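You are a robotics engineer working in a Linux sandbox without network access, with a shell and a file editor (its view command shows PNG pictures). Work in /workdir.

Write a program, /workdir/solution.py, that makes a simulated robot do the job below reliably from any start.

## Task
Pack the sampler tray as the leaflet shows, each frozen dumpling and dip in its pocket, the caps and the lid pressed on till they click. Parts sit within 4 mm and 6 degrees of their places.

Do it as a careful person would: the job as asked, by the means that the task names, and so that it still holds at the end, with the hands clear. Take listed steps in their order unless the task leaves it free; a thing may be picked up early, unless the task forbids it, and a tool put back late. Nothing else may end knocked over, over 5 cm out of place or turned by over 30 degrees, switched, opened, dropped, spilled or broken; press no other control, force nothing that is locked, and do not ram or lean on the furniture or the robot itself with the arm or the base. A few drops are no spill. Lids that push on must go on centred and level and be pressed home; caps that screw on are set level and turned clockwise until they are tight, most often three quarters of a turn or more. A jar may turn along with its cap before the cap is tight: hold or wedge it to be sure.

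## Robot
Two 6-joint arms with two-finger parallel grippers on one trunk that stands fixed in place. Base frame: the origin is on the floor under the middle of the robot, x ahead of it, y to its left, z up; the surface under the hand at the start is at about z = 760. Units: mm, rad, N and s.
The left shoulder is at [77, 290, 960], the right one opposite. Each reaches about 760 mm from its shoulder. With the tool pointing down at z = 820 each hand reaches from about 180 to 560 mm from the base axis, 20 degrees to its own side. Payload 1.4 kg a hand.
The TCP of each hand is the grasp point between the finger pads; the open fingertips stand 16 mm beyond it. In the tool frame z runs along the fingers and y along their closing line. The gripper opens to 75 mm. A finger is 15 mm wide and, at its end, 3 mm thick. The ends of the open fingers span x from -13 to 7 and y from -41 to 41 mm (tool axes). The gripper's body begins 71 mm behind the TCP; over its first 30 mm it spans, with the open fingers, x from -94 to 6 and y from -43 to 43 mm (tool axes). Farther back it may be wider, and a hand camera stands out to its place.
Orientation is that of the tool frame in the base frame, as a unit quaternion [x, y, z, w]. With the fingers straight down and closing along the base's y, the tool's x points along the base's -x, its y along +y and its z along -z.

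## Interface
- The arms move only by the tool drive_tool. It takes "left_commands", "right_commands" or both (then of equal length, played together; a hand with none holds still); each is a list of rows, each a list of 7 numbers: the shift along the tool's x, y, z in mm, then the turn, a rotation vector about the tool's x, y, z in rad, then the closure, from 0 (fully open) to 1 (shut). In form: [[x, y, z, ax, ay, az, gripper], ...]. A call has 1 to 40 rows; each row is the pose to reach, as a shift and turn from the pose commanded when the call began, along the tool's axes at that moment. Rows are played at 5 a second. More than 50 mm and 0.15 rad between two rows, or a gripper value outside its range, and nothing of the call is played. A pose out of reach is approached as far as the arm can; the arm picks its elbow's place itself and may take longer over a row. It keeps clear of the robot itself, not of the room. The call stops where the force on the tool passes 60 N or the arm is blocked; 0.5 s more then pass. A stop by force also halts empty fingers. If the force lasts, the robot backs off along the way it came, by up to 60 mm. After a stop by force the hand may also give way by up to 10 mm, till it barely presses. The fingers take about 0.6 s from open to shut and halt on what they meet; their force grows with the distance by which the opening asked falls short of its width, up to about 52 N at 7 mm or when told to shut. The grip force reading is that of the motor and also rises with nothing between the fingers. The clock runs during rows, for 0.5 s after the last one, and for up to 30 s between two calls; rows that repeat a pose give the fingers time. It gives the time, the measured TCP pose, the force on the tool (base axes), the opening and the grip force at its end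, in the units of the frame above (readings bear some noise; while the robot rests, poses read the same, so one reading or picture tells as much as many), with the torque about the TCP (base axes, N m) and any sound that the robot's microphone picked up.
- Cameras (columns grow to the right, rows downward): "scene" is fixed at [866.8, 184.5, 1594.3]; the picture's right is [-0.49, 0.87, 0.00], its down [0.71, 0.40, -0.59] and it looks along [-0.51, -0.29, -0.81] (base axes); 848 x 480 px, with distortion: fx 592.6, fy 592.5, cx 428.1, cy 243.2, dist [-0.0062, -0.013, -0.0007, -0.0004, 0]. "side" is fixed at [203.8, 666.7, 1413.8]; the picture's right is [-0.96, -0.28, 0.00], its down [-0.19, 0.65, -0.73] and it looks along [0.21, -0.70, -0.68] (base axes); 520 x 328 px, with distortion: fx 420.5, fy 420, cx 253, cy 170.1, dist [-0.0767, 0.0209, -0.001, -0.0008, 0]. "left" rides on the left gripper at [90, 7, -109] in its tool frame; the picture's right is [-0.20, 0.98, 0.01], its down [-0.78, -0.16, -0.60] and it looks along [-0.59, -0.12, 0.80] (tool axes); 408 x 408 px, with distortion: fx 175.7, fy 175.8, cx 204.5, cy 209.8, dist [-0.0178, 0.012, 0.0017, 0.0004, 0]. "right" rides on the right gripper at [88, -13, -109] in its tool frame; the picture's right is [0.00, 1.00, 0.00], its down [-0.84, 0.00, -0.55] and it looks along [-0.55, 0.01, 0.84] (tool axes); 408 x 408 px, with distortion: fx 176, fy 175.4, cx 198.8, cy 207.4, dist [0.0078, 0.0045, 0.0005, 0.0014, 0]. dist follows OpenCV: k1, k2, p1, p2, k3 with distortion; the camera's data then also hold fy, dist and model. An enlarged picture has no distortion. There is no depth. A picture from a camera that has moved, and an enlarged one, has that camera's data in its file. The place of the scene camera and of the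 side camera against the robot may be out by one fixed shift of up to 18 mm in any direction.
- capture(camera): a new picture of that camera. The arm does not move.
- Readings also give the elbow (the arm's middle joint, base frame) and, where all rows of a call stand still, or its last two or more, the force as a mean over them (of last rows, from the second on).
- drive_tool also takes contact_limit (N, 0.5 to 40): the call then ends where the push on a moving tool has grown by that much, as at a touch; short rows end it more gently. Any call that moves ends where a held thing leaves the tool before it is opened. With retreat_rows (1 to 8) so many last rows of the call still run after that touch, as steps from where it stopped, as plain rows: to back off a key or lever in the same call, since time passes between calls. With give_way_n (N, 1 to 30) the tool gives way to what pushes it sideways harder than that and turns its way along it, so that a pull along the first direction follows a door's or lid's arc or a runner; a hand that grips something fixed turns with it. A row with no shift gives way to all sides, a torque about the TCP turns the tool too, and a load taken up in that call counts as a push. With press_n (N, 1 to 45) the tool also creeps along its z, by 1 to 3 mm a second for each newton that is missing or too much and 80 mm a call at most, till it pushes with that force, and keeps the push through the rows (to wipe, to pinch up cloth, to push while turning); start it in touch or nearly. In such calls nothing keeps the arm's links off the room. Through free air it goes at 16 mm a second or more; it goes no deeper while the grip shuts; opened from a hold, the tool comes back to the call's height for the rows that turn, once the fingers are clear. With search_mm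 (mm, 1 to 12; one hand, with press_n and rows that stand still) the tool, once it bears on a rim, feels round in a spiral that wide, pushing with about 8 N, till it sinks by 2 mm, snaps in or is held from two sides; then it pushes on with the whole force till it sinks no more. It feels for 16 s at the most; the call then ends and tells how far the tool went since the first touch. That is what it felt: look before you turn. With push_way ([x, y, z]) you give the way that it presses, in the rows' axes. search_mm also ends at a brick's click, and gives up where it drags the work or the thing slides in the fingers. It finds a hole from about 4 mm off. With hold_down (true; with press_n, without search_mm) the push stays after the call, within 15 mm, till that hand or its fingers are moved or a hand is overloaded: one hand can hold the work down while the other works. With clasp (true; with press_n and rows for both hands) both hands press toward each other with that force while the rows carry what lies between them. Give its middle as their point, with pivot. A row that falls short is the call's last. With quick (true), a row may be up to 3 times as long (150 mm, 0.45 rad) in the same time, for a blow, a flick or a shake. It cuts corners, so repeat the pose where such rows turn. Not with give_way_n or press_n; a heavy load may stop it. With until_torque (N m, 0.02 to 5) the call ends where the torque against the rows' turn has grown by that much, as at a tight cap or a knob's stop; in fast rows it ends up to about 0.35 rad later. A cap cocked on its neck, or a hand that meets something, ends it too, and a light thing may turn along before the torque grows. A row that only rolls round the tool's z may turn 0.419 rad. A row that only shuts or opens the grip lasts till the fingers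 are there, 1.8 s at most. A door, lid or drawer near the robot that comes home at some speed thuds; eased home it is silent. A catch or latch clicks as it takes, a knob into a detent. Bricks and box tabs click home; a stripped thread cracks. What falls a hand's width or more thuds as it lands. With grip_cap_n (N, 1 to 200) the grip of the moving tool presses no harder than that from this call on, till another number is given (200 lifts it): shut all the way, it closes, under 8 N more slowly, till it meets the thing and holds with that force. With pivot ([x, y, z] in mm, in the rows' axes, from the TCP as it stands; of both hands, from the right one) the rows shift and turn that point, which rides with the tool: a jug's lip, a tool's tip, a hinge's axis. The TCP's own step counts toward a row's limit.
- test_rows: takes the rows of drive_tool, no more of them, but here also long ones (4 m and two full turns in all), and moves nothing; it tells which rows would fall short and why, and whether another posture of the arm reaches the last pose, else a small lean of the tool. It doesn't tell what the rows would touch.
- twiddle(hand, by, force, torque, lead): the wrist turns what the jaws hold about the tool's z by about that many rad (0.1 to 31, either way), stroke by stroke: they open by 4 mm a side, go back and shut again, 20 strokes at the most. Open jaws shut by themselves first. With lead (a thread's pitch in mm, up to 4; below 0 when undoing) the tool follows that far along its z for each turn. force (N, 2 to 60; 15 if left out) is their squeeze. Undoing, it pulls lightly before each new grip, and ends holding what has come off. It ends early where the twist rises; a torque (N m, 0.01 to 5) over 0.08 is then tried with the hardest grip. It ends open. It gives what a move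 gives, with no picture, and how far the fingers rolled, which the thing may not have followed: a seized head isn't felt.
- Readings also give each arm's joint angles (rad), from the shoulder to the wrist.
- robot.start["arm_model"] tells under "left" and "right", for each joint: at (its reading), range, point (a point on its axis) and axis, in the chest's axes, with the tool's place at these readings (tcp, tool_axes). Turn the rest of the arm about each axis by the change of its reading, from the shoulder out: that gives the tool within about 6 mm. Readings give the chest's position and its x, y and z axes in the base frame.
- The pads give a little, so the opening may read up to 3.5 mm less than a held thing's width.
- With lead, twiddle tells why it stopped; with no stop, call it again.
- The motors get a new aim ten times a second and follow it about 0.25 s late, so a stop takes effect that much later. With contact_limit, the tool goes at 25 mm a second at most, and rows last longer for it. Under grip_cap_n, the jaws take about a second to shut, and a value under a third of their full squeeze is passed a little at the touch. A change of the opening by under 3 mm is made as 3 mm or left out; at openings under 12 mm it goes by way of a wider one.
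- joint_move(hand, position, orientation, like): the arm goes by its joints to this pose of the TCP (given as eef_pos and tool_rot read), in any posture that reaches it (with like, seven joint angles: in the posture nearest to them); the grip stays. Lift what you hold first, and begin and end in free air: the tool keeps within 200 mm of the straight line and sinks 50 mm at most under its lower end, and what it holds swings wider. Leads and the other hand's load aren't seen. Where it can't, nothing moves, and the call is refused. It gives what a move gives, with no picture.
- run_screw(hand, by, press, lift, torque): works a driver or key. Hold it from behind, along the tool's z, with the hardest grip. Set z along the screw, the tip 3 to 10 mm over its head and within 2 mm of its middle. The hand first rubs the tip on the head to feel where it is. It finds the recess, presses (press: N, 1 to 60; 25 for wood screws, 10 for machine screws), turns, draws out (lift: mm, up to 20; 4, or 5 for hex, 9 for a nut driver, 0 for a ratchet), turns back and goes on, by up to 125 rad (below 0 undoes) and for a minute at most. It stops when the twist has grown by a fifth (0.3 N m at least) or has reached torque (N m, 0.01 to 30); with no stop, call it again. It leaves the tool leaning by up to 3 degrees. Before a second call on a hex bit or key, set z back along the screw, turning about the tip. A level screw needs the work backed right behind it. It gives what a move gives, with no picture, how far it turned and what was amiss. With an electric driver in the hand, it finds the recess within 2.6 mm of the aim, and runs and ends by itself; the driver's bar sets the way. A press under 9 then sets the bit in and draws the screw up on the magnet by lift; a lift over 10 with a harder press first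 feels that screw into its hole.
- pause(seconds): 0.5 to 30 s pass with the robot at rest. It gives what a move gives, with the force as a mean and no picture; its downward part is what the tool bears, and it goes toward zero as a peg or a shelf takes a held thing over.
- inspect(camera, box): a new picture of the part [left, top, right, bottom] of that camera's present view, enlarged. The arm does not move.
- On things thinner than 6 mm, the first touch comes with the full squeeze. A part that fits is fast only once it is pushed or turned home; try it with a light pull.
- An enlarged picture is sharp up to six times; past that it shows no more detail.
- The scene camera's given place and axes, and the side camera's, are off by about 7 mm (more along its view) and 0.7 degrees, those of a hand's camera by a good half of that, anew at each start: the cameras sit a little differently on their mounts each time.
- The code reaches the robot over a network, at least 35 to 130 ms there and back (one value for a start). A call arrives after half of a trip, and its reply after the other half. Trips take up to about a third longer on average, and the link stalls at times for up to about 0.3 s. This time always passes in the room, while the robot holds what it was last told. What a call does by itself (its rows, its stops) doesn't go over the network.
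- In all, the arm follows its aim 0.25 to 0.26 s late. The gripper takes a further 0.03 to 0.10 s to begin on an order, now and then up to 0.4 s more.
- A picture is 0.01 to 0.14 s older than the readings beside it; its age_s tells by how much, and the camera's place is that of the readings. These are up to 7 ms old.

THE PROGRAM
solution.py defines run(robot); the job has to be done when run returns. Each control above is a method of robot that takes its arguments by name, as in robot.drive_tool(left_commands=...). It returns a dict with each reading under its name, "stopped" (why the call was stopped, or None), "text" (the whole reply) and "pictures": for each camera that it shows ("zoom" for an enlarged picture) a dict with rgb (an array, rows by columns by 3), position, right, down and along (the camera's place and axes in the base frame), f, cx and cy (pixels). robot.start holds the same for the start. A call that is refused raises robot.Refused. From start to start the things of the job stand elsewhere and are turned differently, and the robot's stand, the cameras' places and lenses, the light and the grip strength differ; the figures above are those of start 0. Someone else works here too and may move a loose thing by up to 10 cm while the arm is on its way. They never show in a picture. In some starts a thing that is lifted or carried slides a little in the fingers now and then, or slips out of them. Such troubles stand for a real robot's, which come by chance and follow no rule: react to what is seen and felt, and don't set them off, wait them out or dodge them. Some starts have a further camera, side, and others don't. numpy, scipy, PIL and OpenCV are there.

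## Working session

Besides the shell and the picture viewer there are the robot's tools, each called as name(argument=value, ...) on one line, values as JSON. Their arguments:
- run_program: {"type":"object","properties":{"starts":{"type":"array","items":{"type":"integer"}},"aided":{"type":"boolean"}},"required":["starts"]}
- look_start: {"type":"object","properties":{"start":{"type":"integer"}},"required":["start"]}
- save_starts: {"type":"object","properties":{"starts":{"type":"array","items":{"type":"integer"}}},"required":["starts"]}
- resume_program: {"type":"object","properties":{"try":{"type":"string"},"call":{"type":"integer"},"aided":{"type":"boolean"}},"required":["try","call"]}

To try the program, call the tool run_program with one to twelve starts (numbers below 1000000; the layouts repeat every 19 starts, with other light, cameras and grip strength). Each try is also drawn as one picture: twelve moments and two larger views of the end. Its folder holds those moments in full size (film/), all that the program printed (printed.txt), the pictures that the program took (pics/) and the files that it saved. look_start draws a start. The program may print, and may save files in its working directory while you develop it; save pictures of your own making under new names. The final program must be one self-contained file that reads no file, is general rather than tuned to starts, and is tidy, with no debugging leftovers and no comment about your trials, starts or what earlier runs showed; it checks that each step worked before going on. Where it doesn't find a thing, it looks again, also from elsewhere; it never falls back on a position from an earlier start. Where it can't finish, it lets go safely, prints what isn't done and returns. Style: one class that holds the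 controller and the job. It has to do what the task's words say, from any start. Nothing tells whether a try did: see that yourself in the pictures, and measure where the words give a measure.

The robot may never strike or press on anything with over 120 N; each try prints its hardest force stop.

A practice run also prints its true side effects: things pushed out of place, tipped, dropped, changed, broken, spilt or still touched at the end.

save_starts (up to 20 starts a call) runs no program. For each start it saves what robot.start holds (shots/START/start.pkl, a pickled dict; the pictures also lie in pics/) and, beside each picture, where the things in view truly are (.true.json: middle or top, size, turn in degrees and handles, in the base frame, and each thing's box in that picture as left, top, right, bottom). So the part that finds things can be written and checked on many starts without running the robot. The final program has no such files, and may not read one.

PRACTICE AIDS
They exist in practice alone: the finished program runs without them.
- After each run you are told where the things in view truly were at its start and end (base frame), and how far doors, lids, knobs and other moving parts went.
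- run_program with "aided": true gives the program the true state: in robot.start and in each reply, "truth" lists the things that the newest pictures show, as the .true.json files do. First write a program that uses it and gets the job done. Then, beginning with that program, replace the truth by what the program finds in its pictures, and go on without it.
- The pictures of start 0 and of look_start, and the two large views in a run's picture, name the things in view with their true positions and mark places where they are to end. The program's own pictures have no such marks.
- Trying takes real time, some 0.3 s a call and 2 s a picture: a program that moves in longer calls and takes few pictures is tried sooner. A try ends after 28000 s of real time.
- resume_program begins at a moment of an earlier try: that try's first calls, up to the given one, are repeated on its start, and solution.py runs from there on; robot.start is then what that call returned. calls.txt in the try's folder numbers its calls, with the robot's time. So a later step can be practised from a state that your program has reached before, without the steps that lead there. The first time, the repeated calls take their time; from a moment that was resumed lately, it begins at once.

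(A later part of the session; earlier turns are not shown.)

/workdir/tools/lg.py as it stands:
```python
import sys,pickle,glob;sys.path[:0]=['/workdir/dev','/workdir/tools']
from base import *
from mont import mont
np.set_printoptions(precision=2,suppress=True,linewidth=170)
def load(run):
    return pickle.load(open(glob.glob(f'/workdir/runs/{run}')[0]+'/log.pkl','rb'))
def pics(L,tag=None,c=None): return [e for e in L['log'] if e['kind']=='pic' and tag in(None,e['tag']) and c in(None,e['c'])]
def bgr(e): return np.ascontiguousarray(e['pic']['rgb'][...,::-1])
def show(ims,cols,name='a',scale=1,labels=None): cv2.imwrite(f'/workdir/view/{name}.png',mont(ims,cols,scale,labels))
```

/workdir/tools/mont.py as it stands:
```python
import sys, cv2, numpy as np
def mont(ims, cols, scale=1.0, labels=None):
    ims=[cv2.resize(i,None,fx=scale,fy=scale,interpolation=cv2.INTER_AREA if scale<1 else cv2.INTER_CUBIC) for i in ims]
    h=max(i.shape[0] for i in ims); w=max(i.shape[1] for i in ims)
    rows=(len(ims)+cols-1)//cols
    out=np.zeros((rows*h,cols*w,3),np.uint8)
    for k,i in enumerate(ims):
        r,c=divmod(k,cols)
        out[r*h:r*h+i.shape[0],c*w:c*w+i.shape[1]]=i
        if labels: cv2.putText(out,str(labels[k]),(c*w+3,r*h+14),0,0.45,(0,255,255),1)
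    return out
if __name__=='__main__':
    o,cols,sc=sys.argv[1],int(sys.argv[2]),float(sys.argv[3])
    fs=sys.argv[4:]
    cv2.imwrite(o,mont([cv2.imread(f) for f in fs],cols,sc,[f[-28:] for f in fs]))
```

run_program(starts=[20,22,24,26,27,28,29,31,32,33,34,37], aided=true)

```text
start 20: the program ran to its end; ended at 82 s after 76 calls; force stops 0; side effects: none; picture: runs/006_start20/film.png
truly, at the start (base frame, mm): black sampler tray middle [518.0, 28.0, 776.0], turned -79.0 degrees; frozen white dumpling middle [404.0, 293.0, 789.0], turned -1.0 degrees; frozen white dumpling middle [441.0, 351.0, 789.0], turned 49.0 degrees; frozen white dumpling middle [455.0, 228.0, 789.0], turned 74.0 degrees; frozen green dumpling middle [529.0, 217.0, 789.0], turned -92.0 degrees; frozen green dumpling middle [458.0, 293.0, 789.0], turned -94.0 degrees; frozen green dumpling middle [394.0, 229.0, 789.0], turned -68.0 degrees; frozen purple dumpling middle [360.0, 355.0, 789.0], turned 73.0 degrees; frozen purple dumpling middle [504.0, 289.0, 789.0], turned 77.0 degrees; frozen purple dumpling middle [520.0, 351.0, 789.0], turned -127.0 degrees; red dip pot middle [382.0, -62.0, 784.0], turned -49.0 degrees; yellow dip pot middle [321.0, 235.0, 784.0], turned -163.0 degrees; white pot cap middle [368.0, 87.0, 775.0], turned 14.0 degrees; white pot cap middle [385.0, 4.0, 775.0], turned -115.0 degrees; clear sampler lid middle [582.0, -321.0, 801.0], turned 25.0 degrees; frozen dumpling tray middle [458.0, 293.0, 776.0], turned -80.0 degrees
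truly, at the end (base frame, mm): black sampler tray middle [518.0, 28.0, 776.0], turned -79.0 degrees; frozen white dumpling middle [404.0, 293.0, 789.0], turned -1.0 degrees; frozen white dumpling middle [441.0, 351.0, 789.0], turned 49.0 degrees; frozen white dumpling middle [455.0, 228.0, 789.0], turned 74.0 degrees; frozen green dumpling middle [529.0, 217.0, 789.0], turned -92.0 degrees; frozen green dumpling middle [458.0, 293.0, 789.0], turned -94.0 degrees; frozen green dumpling middle [394.0, 229.0, 789.0], turned -68.0 degrees; frozen purple dumpling middle [360.0, 355.0, 789.0], turned 73.0 degrees; frozen purple dumpling middle [504.0, 289.0, 789.0], turned 77.0 degrees; frozen purple dumpling middle [520.0, 351.0, 789.0], turned -127.0 degrees; red dip pot middle [382.0, -62.0, 784.0], turned -49.0 degrees; yellow dip pot middle [321.0, 235.0, 784.0], turned -163.0 degrees; white pot cap middle [368.0, 87.0, 775.0], turned 14.0 degrees; white pot cap middle [385.0, 4.0, 775.0], turned -115.0 degrees; clear sampler lid middle [582.0, -321.0, 801.0], turned 25.0 degrees; frozen dumpling tray middle [458.0, 293.0, 776.0], turned -80.0 degrees

start 22: the program ran to its end; ended at 82 s after 76 calls; force stops 0; side effects: none; picture: runs/006_start22/film.png
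truly, at the start (base frame, mm): black sampler tray middle [512.0, -104.0, 756.0], turned -89.0 degrees; frozen white dumpling middle [337.0, 157.0, 769.0], turned -7.0 degrees; frozen white dumpling middle [448.0, 249.0, 769.0], turned 129.0 degrees; frozen white dumpling middle [401.0, 142.0, 769.0], turned -84.0 degrees; frozen green dumpling middle [449.0, 158.0, 769.0], turned 141.0 degrees; frozen green dumpling middle [351.0, 105.0, 769.0], turned -129.0 degrees; frozen green dumpling middle [404.0, 75.0, 769.0], turned -96.0 degrees; frozen purple dumpling middle [317.0, 234.0, 769.0], turned -64.0 degrees; frozen purple dumpling middle [403.0, 216.0, 769.0], turned -51.0 degrees; frozen purple dumpling middle [454.0, 77.0, 769.0], turned 91.0 degrees; red dip pot middle [441.0, -282.0, 764.0], turned 160.0 degrees; yellow dip pot middle [390.0, -73.0, 764.0], turned 91.0 degrees; white pot cap middle [337.0, -40.0, 755.0], turned -96.0 degrees; white pot cap middle [346.0, -225.0, 755.0], turned 145.0 degrees; clear sampler lid middle [435.0, -504.0, 781.0], turned 72.0 degrees; frozen dumpling tray middle [402.0, 158.0, 755.0], turned -85.0 degrees
truly, at the end (base frame, mm): black sampler tray middle [512.0, -104.0, 756.0], turned -89.0 degrees; frozen white dumpling middle [337.0, 157.0, 769.0], turned -7.0 degrees; frozen white dumpling middle [448.0, 249.0, 769.0], turned 129.0 degrees; frozen white dumpling middle [401.0, 142.0, 769.0], turned -84.0 degrees; frozen green dumpling middle [449.0, 158.0, 769.0], turned 141.0 degrees; frozen green dumpling middle [351.0, 105.0, 769.0], turned -129.0 degrees; frozen green dumpling middle [404.0, 75.0, 769.0], turned -96.0 degrees; frozen purple dumpling middle [317.0, 234.0, 769.0], turned -64.0 degrees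; frozen purple dumpling middle [403.0, 216.0, 769.0], turned -51.0 degrees; frozen purple dumpling middle [454.0, 77.0, 769.0], turned 91.0 degrees; red dip pot middle [441.0, -282.0, 764.0], turned 160.0 degrees; yellow dip pot middle [390.0, -73.0, 764.0], turned 91.0 degrees; white pot cap middle [337.0, -40.0, 755.0], turned -96.0 degrees; white pot cap middle [346.0, -225.0, 755.0], turned 145.0 degrees; clear sampler lid middle [435.0, -504.0, 781.0], turned 72.0 degrees; frozen dumpling tray middle [402.0, 158.0, 755.0], turned -85.0 degrees

start 24: the program ran to its end; ended at 85 s after 76 calls; force stops 0; side effects: none; picture: runs/006_start24/film.png
truly, at the start (base frame, mm): black sampler tray middle [518.0, 83.0, 762.0], turned -40.0 degrees; frozen white dumpling middle [225.0, 361.0, 775.0], turned -14.0 degrees; frozen white dumpling middle [337.0, 273.0, 775.0], turned -85.0 degrees; frozen white dumpling middle [255.0, 417.0, 775.0], turned 35.0 degrees; frozen green dumpling middle [295.0, 233.0, 775.0], turned 36.0 degrees; frozen green dumpling middle [313.0, 330.0, 775.0], turned 153.0 degrees; frozen green dumpling middle [407.0, 282.0, 775.0], turned -168.0 degrees; frozen purple dumpling middle [317.0, 441.0, 775.0], turned 130.0 degrees; frozen purple dumpling middle [373.0, 356.0, 775.0], turned -48.0 degrees; frozen purple dumpling middle [264.0, 293.0, 775.0], turned -43.0 degrees; red dip pot middle [393.0, -48.0, 769.0], turned 134.0 degrees; yellow dip pot middle [333.0, 127.0, 769.0], turned 123.0 degrees; white pot cap middle [416.0, -131.0, 761.0], turned -18.0 degrees; white pot cap middle [282.0, 120.0, 761.0], turned -93.0 degrees; clear sampler lid middle [656.0, -209.0, 786.0], turned -35.0 degrees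; frozen dumpling tray middle [303.0, 339.0, 762.0], turned -63.0 degrees
truly, at the end (base frame, mm): black sampler tray middle [518.0, 83.0, 762.0], turned -40.0 degrees; frozen white dumpling middle [225.0, 361.0, 775.0], turned -14.0 degrees; frozen white dumpling middle [337.0, 273.0, 775.0], turned -85.0 degrees; frozen white dumpling middle [255.0, 417.0, 775.0], turned 35.0 degrees; frozen green dumpling middle [295.0, 233.0, 775.0], turned 36.0 degrees; frozen green dumpling middle [313.0, 330.0, 775.0], turned 153.0 degrees; frozen green dumpling middle [407.0, 282.0, 775.0], turned -168.0 degrees; frozen purple dumpling middle [317.0, 441.0, 775.0], turned 130.0 degrees; frozen purple dumpling middle [373.0, 356.0, 775.0], turned -48.0 degrees; frozen purple dumpling middle [264.0, 293.0, 775.0], turned -43.0 degrees; red dip pot middle [393.0, -48.0, 769.0], turned 134.0 degrees; yellow dip pot middle [333.0, 127.0, 769.0], turned 123.0 degrees; white pot cap middle [416.0, -131.0, 761.0], turned -18.0 degrees; white pot cap middle [282.0, 120.0, 761.0], turned -93.0 degrees; clear sampler lid middle [656.0, -209.0, 786.0], turned -35.0 degrees; frozen dumpling tray middle [303.0, 339.0, 762.0], turned -63.0 degrees

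start 26: the program ran to its end; ended at 79 s after 76 calls; force stops 0; side effects: none; picture: runs/006_start26/film.png
truly, at the start (base frame, mm): black sampler tray middle [536.0, -120.0, 768.0], turned -83.0 degrees; frozen white dumpling middle [470.0, 301.0, 781.0], turned 104.0 degrees; frozen white dumpling middle [498.0, 134.0, 781.0], turned -175.0 degrees; frozen white dumpling middle [440.0, 161.0, 781.0], turned -20.0 degrees; frozen green dumpling middle [591.0, 236.0, 781.0], turned 29.0 degrees; frozen green dumpling middle [514.0, 202.0, 781.0], turned 38.0 degrees; frozen green dumpling middle [582.0, 179.0, 781.0], turned 149.0 degrees; frozen purple dumpling middle [532.0, 288.0, 781.0], turned 139.0 degrees; frozen purple dumpling middle [457.0, 206.0, 781.0], turned 158.0 degrees; frozen purple dumpling middle [559.0, 130.0, 781.0], turned -173.0 degrees; red dip pot middle [416.0, -33.0, 775.0], turned 4.0 degrees; yellow dip pot middle [433.0, 59.0, 775.0], turned 11.0 degrees; white pot cap middle [369.0, -222.0, 767.0], turned -66.0 degrees; white pot cap middle [382.0, -148.0, 767.0], turned 104.0 degrees; clear sampler lid middle [487.0, -453.0, 792.0], turned 87.0 degrees; frozen dumpling tray middle [521.0, 209.0, 768.0], turned -102.0 degrees
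truly, at the end (base frame, mm): black sampler tray middle [536.0, -120.0, 768.0], turned -83.0 degrees; frozen white dumpling middle [470.0, 301.0, 781.0], turned 104.0 degrees; frozen white dumpling middle [498.0, 134.0, 781.0], turned -175.0 degrees; frozen white dumpling middle [440.0, 161.0, 781.0], turned -20.0 degrees; frozen green dumpling middle [591.0, 236.0, 781.0], turned 29.0 degrees; frozen green dumpling middle [514.0, 202.0, 781.0], turned 38.0 degrees; frozen green dumpling middle [582.0, 179.0, 781.0], turned 149.0 degrees; frozen purple dumpling middle [532.0, 288.0, 781.0], turned 139.0 degrees; frozen purple dumpling middle [457.0, 206.0, 781.0], turned 158.0 degrees; frozen purple dumpling middle [559.0, 130.0, 781.0], turned -173.0 degrees; red dip pot middle [416.0, -33.0, 775.0], turned 4.0 degrees; yellow dip pot middle [433.0, 59.0, 775.0], turned 11.0 degrees; white pot cap middle [369.0, -222.0, 767.0], turned -66.0 degrees; white pot cap middle [382.0, -148.0, 767.0], turned 104.0 degrees; clear sampler lid middle [487.0, -453.0, 792.0], turned 87.0 degrees; frozen dumpling tray middle [521.0, 209.0, 768.0], turned -102.0 degrees

start 27: the program ran to its end; ended at 83 s after 76 calls; force stops 0; side effects: none; picture: runs/006_start27/film.png
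truly, at the start (base frame, mm): black sampler tray middle [492.0, -155.0, 772.0], turned -71.0 degrees; frozen white dumpling middle [320.0, 228.0, 785.0], turned -60.0 degrees; frozen white dumpling middle [328.0, 132.0, 785.0], turned -142.0 degrees; frozen white dumpling middle [385.0, 158.0, 785.0], turned 105.0 degrees; frozen green dumpling middle [459.0, 141.0, 785.0], turned 169.0 degrees; frozen green dumpling middle [454.0, 222.0, 785.0], turned 132.0 degrees; frozen green dumpling middle [465.0, 99.0, 785.0], turned -3.0 degrees; frozen purple dumpling middle [336.0, 71.0, 785.0], turned -28.0 degrees; frozen purple dumpling middle [372.0, 252.0, 785.0], turned -14.0 degrees; frozen purple dumpling middle [413.0, 75.0, 785.0], turned 74.0 degrees; red dip pot middle [375.0, -165.0, 780.0], turned 57.0 degrees; yellow dip pot middle [349.0, -247.0, 780.0], turned 161.0 degrees; white pot cap middle [351.0, -36.0, 772.0], turned -108.0 degrees; white pot cap middle [465.0, -338.0, 772.0], turned -28.0 degrees; clear sampler lid middle [454.0, -469.0, 796.0], turned -160.0 degrees; frozen dumpling tray middle [392.0, 157.0, 772.0], turned -78.0 degrees
truly, at the end (base frame, mm): black sampler tray middle [492.0, -155.0, 772.0], turned -71.0 degrees; frozen white dumpling middle [320.0, 228.0, 785.0], turned -60.0 degrees; frozen white dumpling middle [328.0, 132.0, 785.0], turned -142.0 degrees; frozen white dumpling middle [385.0, 158.0, 785.0], turned 105.0 degrees; frozen green dumpling middle [459.0, 141.0, 785.0], turned 169.0 degrees; frozen green dumpling middle [454.0, 222.0, 785.0], turned 132.0 degrees; frozen green dumpling middle [465.0, 99.0, 785.0], turned -3.0 degrees; frozen purple dumpling middle [336.0, 71.0, 785.0], turned -28.0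 degrees; frozen purple dumpling middle [372.0, 252.0, 785.0], turned -14.0 degrees; frozen purple dumpling middle [413.0, 75.0, 785.0], turned 74.0 degrees; red dip pot middle [375.0, -165.0, 780.0], turned 57.0 degrees; yellow dip pot middle [349.0, -247.0, 780.0], turned 161.0 degrees; white pot cap middle [351.0, -36.0, 772.0], turned -108.0 degrees; white pot cap middle [465.0, -338.0, 772.0], turned -28.0 degrees; clear sampler lid middle [454.0, -469.0, 796.0], turned -160.0 degrees; frozen dumpling tray middle [392.0, 157.0, 772.0], turned -78.0 degrees

start 28: the program ran to its end; ended at 89 s after 76 calls; force stops 0; side effects: none; picture: runs/006_start28/film.png
truly, at the start (base frame, mm): black sampler tray middle [506.0, -234.0, 759.0], turned -107.0 degrees; frozen white dumpling middle [577.0, 130.0, 772.0], turned 158.0 degrees; frozen white dumpling middle [429.0, 17.0, 772.0], turned -81.0 degrees; frozen white dumpling middle [523.0, 29.0, 772.0], turned 35.0 degrees; frozen green dumpling middle [509.0, 161.0, 772.0], turned 81.0 degrees; frozen green dumpling middle [560.0, 75.0, 772.0], turned 94.0 degrees; frozen green dumpling middle [444.0, 89.0, 772.0], turned -168.0 degrees; frozen purple dumpling middle [517.0, 95.0, 772.0], turned -128.0 degrees; frozen purple dumpling middle [462.0, 173.0, 772.0], turned -104.0 degrees; frozen purple dumpling middle [548.0, -14.0, 772.0], turned 88.0 degrees; red dip pot middle [364.0, -427.0, 767.0], turned 11.0 degrees; yellow dip pot middle [373.0, -80.0, 767.0], turned 126.0 degrees; white pot cap middle [539.0, -426.0, 758.0], turned 143.0 degrees; white pot cap middle [351.0, -241.0, 758.0], turned 17.0 degrees; clear sampler lid middle [477.0, -614.0, 785.0], turned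 15.0 degrees; frozen dumpling tray middle [516.0, 80.0, 758.0], turned -96.0 degrees
truly, at the end (base frame, mm): black sampler tray middle [506.0, -234.0, 759.0], turned -107.0 degrees; frozen white dumpling middle [577.0, 130.0, 772.0], turned 158.0 degrees; frozen white dumpling middle [429.0, 17.0, 772.0], turned -81.0 degrees; frozen white dumpling middle [523.0, 29.0, 772.0], turned 35.0 degrees; frozen green dumpling middle [509.0, 161.0, 772.0], turned 81.0 degrees; frozen green dumpling middle [560.0, 75.0, 772.0], turned 94.0 degrees; frozen green dumpling middle [444.0, 89.0, 772.0], turned -168.0 degrees; frozen purple dumpling middle [517.0, 95.0, 772.0], turned -128.0 degrees; frozen purple dumpling middle [462.0, 173.0, 772.0], turned -104.0 degrees; frozen purple dumpling middle [548.0, -14.0, 772.0], turned 88.0 degrees; red dip pot middle [364.0, -427.0, 767.0], turned 11.0 degrees; yellow dip pot middle [373.0, -80.0, 767.0], turned 126.0 degrees; white pot cap middle [539.0, -426.0, 758.0], turned 143.0 degrees; white pot cap middle [351.0, -241.0, 758.0], turned 17.0 degrees; clear sampler lid middle [477.0, -614.0, 785.0], turned 15.0 degrees

start 29: the program ran to its end; ended at 83 s after 76 calls; force stops 0; side effects: none; picture: runs/006_start29/film.png
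truly, at the start (base frame, mm): black sampler tray middle [530.0, 81.0, 770.0], turned -90.0 degrees; frozen white dumpling middle [425.0, 362.0, 783.0], turned 64.0 degrees; frozen white dumpling middle [366.0, 312.0, 783.0], turned 80.0 degrees; frozen white dumpling middle [519.0, 291.0, 783.0], turned 39.0 degrees; frozen green dumpling middle [404.0, 438.0, 783.0], turned 132.0 degrees; frozen green dumpling middle [462.0, 419.0, 783.0], turned -9.0 degrees; frozen green dumpling middle [491.0, 359.0, 783.0], turned -152.0 degrees; frozen purple dumpling middle [333.0, 397.0, 783.0], turned -51.0 degrees; frozen purple dumpling middle [464.0, 303.0, 783.0], turned -146.0 degrees; frozen purple dumpling middle [403.0, 254.0, 783.0], turned -7.0 degrees; red dip pot middle [317.0, 491.0, 778.0], turned 179.0 degrees; yellow dip pot middle [336.0, 137.0, 778.0], turned -50.0 degrees; white pot cap middle [381.0, 18.0, 769.0], turned -116.0 degrees; white pot cap middle [402.0, -96.0, 769.0], turned -96.0 degrees; clear sampler lid middle [590.0, -220.0, 795.0], turned -56.0 degrees; frozen dumpling tray middle [438.0, 353.0, 769.0], turned -66.0 degrees
truly, at the end (base frame, mm): black sampler tray middle [530.0, 81.0, 770.0], turned -90.0 degrees; frozen white dumpling middle [425.0, 362.0, 783.0], turned 64.0 degrees; frozen white dumpling middle [366.0, 312.0, 783.0], turned 80.0 degrees; frozen white dumpling middle [519.0, 291.0, 783.0], turned 39.0 degrees; frozen green dumpling middle [404.0, 438.0, 783.0], turned 132.0 degrees; frozen green dumpling middle [462.0, 419.0, 783.0], turned -9.0 degrees; frozen green dumpling middle [491.0, 359.0, 783.0], turned -152.0 degrees; frozen purple dumpling middle [333.0, 397.0, 783.0], turned -51.0 degrees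; frozen purple dumpling middle [464.0, 303.0, 783.0], turned -146.0 degrees; frozen purple dumpling middle [403.0, 254.0, 783.0], turned -7.0 degrees; red dip pot middle [317.0, 491.0, 778.0], turned 179.0 degrees; yellow dip pot middle [336.0, 137.0, 778.0], turned -50.0 degrees; white pot cap middle [381.0, 18.0, 769.0], turned -116.0 degrees; white pot cap middle [402.0, -96.0, 769.0], turned -96.0 degrees; clear sampler lid middle [590.0, -220.0, 795.0], turned -56.0 degrees; frozen dumpling tray middle [438.0, 353.0, 769.0], turned -66.0 degrees

start 31: the program ran to its end; ended at 80 s after 76 calls; force stops 0; side effects: none; picture: runs/006_start31/film.png
truly, at the start (base frame, mm): black sampler tray middle [535.0, -95.0, 771.0], turned -94.0 degrees; frozen white dumpling middle [590.0, 116.0, 784.0], turned -168.0 degrees; frozen white dumpling middle [462.0, 244.0, 784.0], turned 143.0 degrees; frozen white dumpling middle [477.0, 185.0, 784.0], turned 68.0 degrees; frozen green dumpling middle [534.0, 241.0, 784.0], turned 170.0 degrees; frozen green dumpling middle [591.0, 229.0, 784.0], turned -41.0 degrees; frozen green dumpling middle [584.0, 179.0, 784.0], turned 158.0 degrees; frozen purple dumpling middle [475.0, 114.0, 784.0], turned -114.0 degrees; frozen purple dumpling middle [529.0, 108.0, 784.0], turned 163.0 degrees; frozen purple dumpling middle [528.0, 161.0, 784.0], turned 153.0 degrees; red dip pot middle [362.0, 62.0, 778.0], turned -154.0 degrees; yellow dip pot middle [409.0, -37.0, 778.0], turned 143.0 degrees; white pot cap middle [337.0, -167.0, 770.0], turned 141.0 degrees; white pot cap middle [424.0, -306.0, 770.0], turned -46.0 degrees; clear sampler lid middle [438.0, -430.0, 795.0], turned -179.0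 degrees; frozen dumpling tray middle [529.0, 172.0, 771.0], turned -94.0 degrees
truly, at the end (base frame, mm): black sampler tray middle [535.0, -95.0, 771.0], turned -94.0 degrees; frozen white dumpling middle [590.0, 116.0, 784.0], turned -168.0 degrees; frozen white dumpling middle [462.0, 244.0, 784.0], turned 143.0 degrees; frozen white dumpling middle [477.0, 185.0, 784.0], turned 68.0 degrees; frozen green dumpling middle [534.0, 241.0, 784.0], turned 170.0 degrees; frozen green dumpling middle [591.0, 229.0, 784.0], turned -41.0 degrees; frozen green dumpling middle [584.0, 179.0, 784.0], turned 158.0 degrees; frozen purple dumpling middle [475.0, 114.0, 784.0], turned -114.0 degrees; frozen purple dumpling middle [529.0, 108.0, 784.0], turned 163.0 degrees; frozen purple dumpling middle [528.0, 161.0, 784.0], turned 153.0 degrees; red dip pot middle [362.0, 62.0, 778.0], turned -154.0 degrees; yellow dip pot middle [409.0, -37.0, 778.0], turned 143.0 degrees; white pot cap middle [337.0, -167.0, 770.0], turned 141.0 degrees; white pot cap middle [424.0, -306.0, 770.0], turned -46.0 degrees; clear sampler lid middle [438.0, -430.0, 795.0], turned -179.0 degrees

start 32: the program ran to its end; ended at 84 s after 76 calls; force stops 0; side effects: none; picture: runs/006_start32/film.png
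truly, at the start (base frame, mm): black sampler tray middle [474.0, -40.0, 768.0], turned -97.0 degrees; frozen white dumpling middle [325.0, 350.0, 781.0], turned 179.0 degrees; frozen white dumpling middle [341.0, 281.0, 781.0], turned -164.0 degrees; frozen white dumpling middle [334.0, 197.0, 781.0], turned 148.0 degrees; frozen green dumpling middle [466.0, 343.0, 781.0], turned 50.0 degrees; frozen green dumpling middle [401.0, 260.0, 781.0], turned -73.0 degrees; frozen green dumpling middle [383.0, 363.0, 781.0], turned 117.0 degrees; frozen purple dumpling middle [464.0, 198.0, 781.0], turned 7.0 degrees; frozen purple dumpling middle [441.0, 275.0, 781.0], turned 125.0 degrees; frozen purple dumpling middle [393.0, 186.0, 781.0], turned -140.0 degrees; red dip pot middle [342.0, 102.0, 776.0], turned 66.0 degrees; yellow dip pot middle [327.0, 29.0, 776.0], turned 89.0 degrees; white pot cap middle [330.0, -84.0, 767.0], turned 3.0 degrees; white pot cap middle [332.0, -155.0, 767.0], turned 104.0 degrees; clear sampler lid middle [489.0, -305.0, 793.0], turned -5.0 degrees; frozen dumpling tray middle [401.0, 276.0, 768.0], turned -86.0 degrees
truly, at the end (base frame, mm): black sampler tray middle [474.0, -40.0, 768.0], turned -97.0 degrees; frozen white dumpling middle [325.0, 350.0, 781.0], turned 179.0 degrees; frozen white dumpling middle [341.0, 281.0, 781.0], turned -164.0 degrees; frozen white dumpling middle [334.0, 197.0, 781.0], turned 148.0 degrees; frozen green dumpling middle [466.0, 343.0, 781.0], turned 50.0 degrees; frozen green dumpling middle [401.0, 260.0, 781.0], turned -73.0 degrees; frozen green dumpling middle [383.0, 363.0, 781.0], turned 117.0 degrees; frozen purple dumpling middle [464.0, 198.0, 781.0], turned 7.0 degrees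; frozen purple dumpling middle [441.0, 275.0, 781.0], turned 125.0 degrees; frozen purple dumpling middle [393.0, 186.0, 781.0], turned -140.0 degrees; red dip pot middle [342.0, 102.0, 776.0], turned 66.0 degrees; yellow dip pot middle [327.0, 29.0, 776.0], turned 89.0 degrees; white pot cap middle [330.0, -84.0, 767.0], turned 3.0 degrees; white pot cap middle [332.0, -155.0, 767.0], turned 104.0 degrees; clear sampler lid middle [489.0, -305.0, 793.0], turned -5.0 degrees; frozen dumpling tray middle [401.0, 276.0, 768.0], turned -86.0 degrees

start 33: the program crashed; ended at 10 s after 16 calls; force stops 0; side effects: none; picture: runs/006_start33/film.png
truly, at the start (base frame, mm): black sampler tray middle [467.0, -330.0, 767.0], turned 91.0 degrees; frozen white dumpling middle [509.0, -63.0, 780.0], turned 79.0 degrees; frozen white dumpling middle [435.0, 72.0, 780.0], turned 95.0 degrees; frozen white dumpling middle [449.0, -93.0, 780.0], turned -60.0 degrees; frozen green dumpling middle [491.0, 97.0, 780.0], turned 18.0 degrees; frozen green dumpling middle [579.0, 71.0, 780.0], turned -142.0 degrees; frozen green dumpling middle [446.0, -2.0, 780.0], turned 46.0 degrees; frozen purple dumpling middle [497.0, 19.0, 780.0], turned 109.0 degrees; frozen purple dumpling middle [574.0, 20.0, 780.0], turned 1.0 degrees; frozen purple dumpling middle [558.0, -48.0, 780.0], turned -135.0 degrees; red dip pot middle [372.0, -174.0, 775.0], turned -66.0 degrees; yellow dip pot middle [317.0, -331.0, 775.0], turned -32.0 degrees; white pot cap middle [335.0, -268.0, 767.0], turned -72.0 degrees; white pot cap middle [322.0, -496.0, 767.0], turned -84.0 degrees; clear sampler lid middle [490.0, -586.0, 792.0], turned 159.0 degrees
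truly, at the end (base frame, mm): black sampler tray middle [467.0, -330.0, 767.0], turned 91.0 degrees; frozen white dumpling middle [509.0, -63.0, 780.0], turned 79.0 degrees; frozen white dumpling middle [435.0, 72.0, 780.0], turned 95.0 degrees; frozen white dumpling middle [449.0, -93.0, 780.0], turned -60.0 degrees; frozen green dumpling middle [491.0, 97.0, 780.0], turned 18.0 degrees; frozen green dumpling middle [579.0, 71.0, 780.0], turned -142.0 degrees; frozen green dumpling middle [446.0, -2.0, 780.0], turned 46.0 degrees; frozen purple dumpling middle [497.0, 19.0, 780.0], turned 109.0 degrees; frozen purple dumpling middle [574.0, 20.0, 780.0], turned 1.0 degrees; frozen purple dumpling middle [558.0, -48.0, 780.0], turned -135.0 degrees; red dip pot middle [372.0, -174.0, 775.0], turned -66.0 degrees; yellow dip pot middle [317.0, -331.0, 775.0], turned -32.0 degrees; white pot cap middle [335.0, -268.0, 767.0], turned -72.0 degrees; white pot cap middle [322.0, -496.0, 767.0], turned -84.0 degrees; clear sampler lid middle [490.0, -586.0, 792.0], turned 159.0 degrees; frozen dumpling tray middle [505.0, 6.0, 767.0], turned -93.0 degrees
Traceback (most recent call last):
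  File "solution.py", line 107, in run
    go(h,tool((min(dc[0]-20,450),dc[1],960),0,.15));b.zoom(h,D,25,'group')
    ~~^^^^^^^^^^^^^^^^^^^^^^^^^^^^^^^^^^^^^^^^^^^^^
  File "solution.py", line 93, in go
    def go(h,T,g=None): b.drive(h,b.line(h,T,joint=True)+[T],g)
                                  ~~~~~~^^^^^^^^^^^^^^^^
  File "solution.py", line 71, in line
    P=[A]+[fk(h,qa+(qb-qa)*k/n) for k in range(1,n+1)]
                    ~~^~~
TypeError: unsupported operand type(s) for -: 'NoneType' and 'float'

start 34: the program ran to its end; ended at 73 s after 76 calls; force stops 0; side effects: none; picture: runs/006_start34/film.png
truly, at the start (base frame, mm): black sampler tray middle [592.0, -115.0, 763.0], turned -77.0 degrees; frozen white dumpling middle [442.0, 201.0, 776.0], turned 129.0 degrees; frozen white dumpling middle [566.0, 201.0, 776.0], turned 68.0 degrees; frozen white dumpling middle [514.0, 180.0, 776.0], turned -70.0 degrees; frozen green dumpling middle [585.0, 107.0, 776.0], turned -164.0 degrees; frozen green dumpling middle [467.0, 105.0, 776.0], turned -62.0 degrees; frozen green dumpling middle [510.0, 105.0, 776.0], turned -107.0 degrees; frozen purple dumpling middle [552.0, 259.0, 776.0], turned 51.0 degrees; frozen purple dumpling middle [428.0, 148.0, 776.0], turned 32.0 degrees; frozen purple dumpling middle [477.0, 243.0, 776.0], turned 6.0 degrees; red dip pot middle [437.0, -56.0, 771.0], turned 100.0 degrees; yellow dip pot middle [466.0, -175.0, 771.0], turned 130.0 degrees; white pot cap middle [496.0, -395.0, 762.0], turned 139.0 degrees; white pot cap middle [430.0, -233.0, 762.0], turned 177.0 degrees; clear sampler lid middle [668.0, -359.0, 788.0], turned -157.0 degrees; frozen dumpling tray middle [508.0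, 169.0, 763.0], turned -74.0 degrees
truly, at the end (base frame, mm): black sampler tray middle [592.0, -115.0, 763.0], turned -77.0 degrees; frozen white dumpling middle [442.0, 201.0, 776.0], turned 129.0 degrees; frozen white dumpling middle [566.0, 201.0, 776.0], turned 68.0 degrees; frozen white dumpling middle [514.0, 180.0, 776.0], turned -70.0 degrees; frozen green dumpling middle [585.0, 107.0, 776.0], turned -164.0 degrees; frozen green dumpling middle [467.0, 105.0, 776.0], turned -62.0 degrees; frozen green dumpling middle [510.0, 105.0, 776.0], turned -107.0 degrees; frozen purple dumpling middle [552.0, 259.0, 776.0], turned 51.0 degrees; frozen purple dumpling middle [428.0, 148.0, 776.0], turned 32.0 degrees; frozen purple dumpling middle [477.0, 243.0, 776.0], turned 6.0 degrees; red dip pot middle [437.0, -56.0, 771.0], turned 100.0 degrees; yellow dip pot middle [466.0, -175.0, 771.0], turned 130.0 degrees; white pot cap middle [496.0, -395.0, 762.0], turned 139.0 degrees; white pot cap middle [430.0, -233.0, 762.0], turned 177.0 degrees; clear sampler lid middle [668.0, -359.0, 788.0], turned -157.0 degrees

start 37: the program ran to its end; ended at 81 s after 76 calls; force stops 0; side effects: none; picture: runs/006_start37/film.png
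truly, at the start (base frame, mm): black sampler tray middle [400.0, -150.0, 767.0], turned -84.0 degrees; frozen white dumpling middle [420.0, 62.0, 780.0], turned -90.0 degrees; frozen white dumpling middle [500.0, 40.0, 780.0], turned -24.0 degrees; frozen white dumpling middle [523.0, 161.0, 780.0], turned 53.0 degrees; frozen green dumpling middle [452.0, 163.0, 780.0], turned -143.0 degrees; frozen green dumpling middle [521.0, 83.0, 780.0], turned -140.0 degrees; frozen green dumpling middle [391.0, 202.0, 780.0], turned -113.0 degrees; frozen purple dumpling middle [369.0, 29.0, 780.0], turned -158.0 degrees; frozen purple dumpling middle [376.0, 133.0, 780.0], turned 13.0 degrees; frozen purple dumpling middle [450.0, 111.0, 780.0], turned -1.0 degrees; red dip pot middle [222.0, -308.0, 775.0], turned -170.0 degrees; yellow dip pot middle [259.0, -13.0, 775.0], turned 60.0 degrees; white pot cap middle [251.0, -163.0, 766.0], turned 20.0 degrees; white pot cap middle [245.0, -249.0, 766.0], turned 146.0 degrees; clear sampler lid middle [339.0, -455.0, 791.0], turned 178.0 degrees; frozen dumpling tray middle [440.0, 111.0, 767.0], turned -97.0 degrees
truly, at the end (base frame, mm): black sampler tray middle [400.0, -150.0, 767.0], turned -84.0 degrees; frozen white dumpling middle [420.0, 62.0, 780.0], turned -90.0 degrees; frozen white dumpling middle [500.0, 40.0, 780.0], turned -24.0 degrees; frozen white dumpling middle [523.0, 161.0, 780.0], turned 53.0 degrees; frozen green dumpling middle [452.0, 163.0, 780.0], turned -143.0 degrees; frozen green dumpling middle [521.0, 83.0, 780.0], turned -140.0 degrees; frozen green dumpling middle [391.0, 202.0, 780.0], turned -113.0 degrees; frozen purple dumpling middle [369.0, 29.0, 780.0], turned -158.0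 degrees; frozen purple dumpling middle [376.0, 133.0, 780.0], turned 13.0 degrees; frozen purple dumpling middle [450.0, 111.0, 780.0], turned -1.0 degrees; red dip pot middle [222.0, -308.0, 775.0], turned -170.0 degrees; yellow dip pot middle [259.0, -13.0, 775.0], turned 60.0 degrees; white pot cap middle [251.0, -163.0, 766.0], turned 20.0 degrees; white pot cap middle [245.0, -249.0, 766.0], turned 146.0 degrees; clear sampler lid middle [339.0, -455.0, 791.0], turned 178.0 degrees; dumpling middle [595.0, -516.0, 773.0]
```

```bash
ls /workdir/runs; df -h /workdir | tail -1
```

```text
002_start6
003_start0
003_start17
004_start0
005_start15
006_start20
006_start22
006_start24
006_start26
006_start27
006_start28
006_start29
006_start31
006_start32
006_start33
006_start34
006_start37
/dev/vda        252G  2.1G   80G   3% /
```

```bash
cd /workdir
python3 - <<'E'
import sys;sys.path.insert(0,'tools')
from lg import *
S=[20,22,24,26,27,28,29,31,32,34,37]
Ls=[load(f'006_start{s}') for s in S]
show([bgr(pics(L,'group')[0]) for L in Ls]+[bgr(pics(Ls[0],'tips')[1])],4,'a',1,S+[0])
show([bgr(pics(L,'leaf')[0]) for L in Ls],4,'b',1,S)
E
```

```text
(no output)
```

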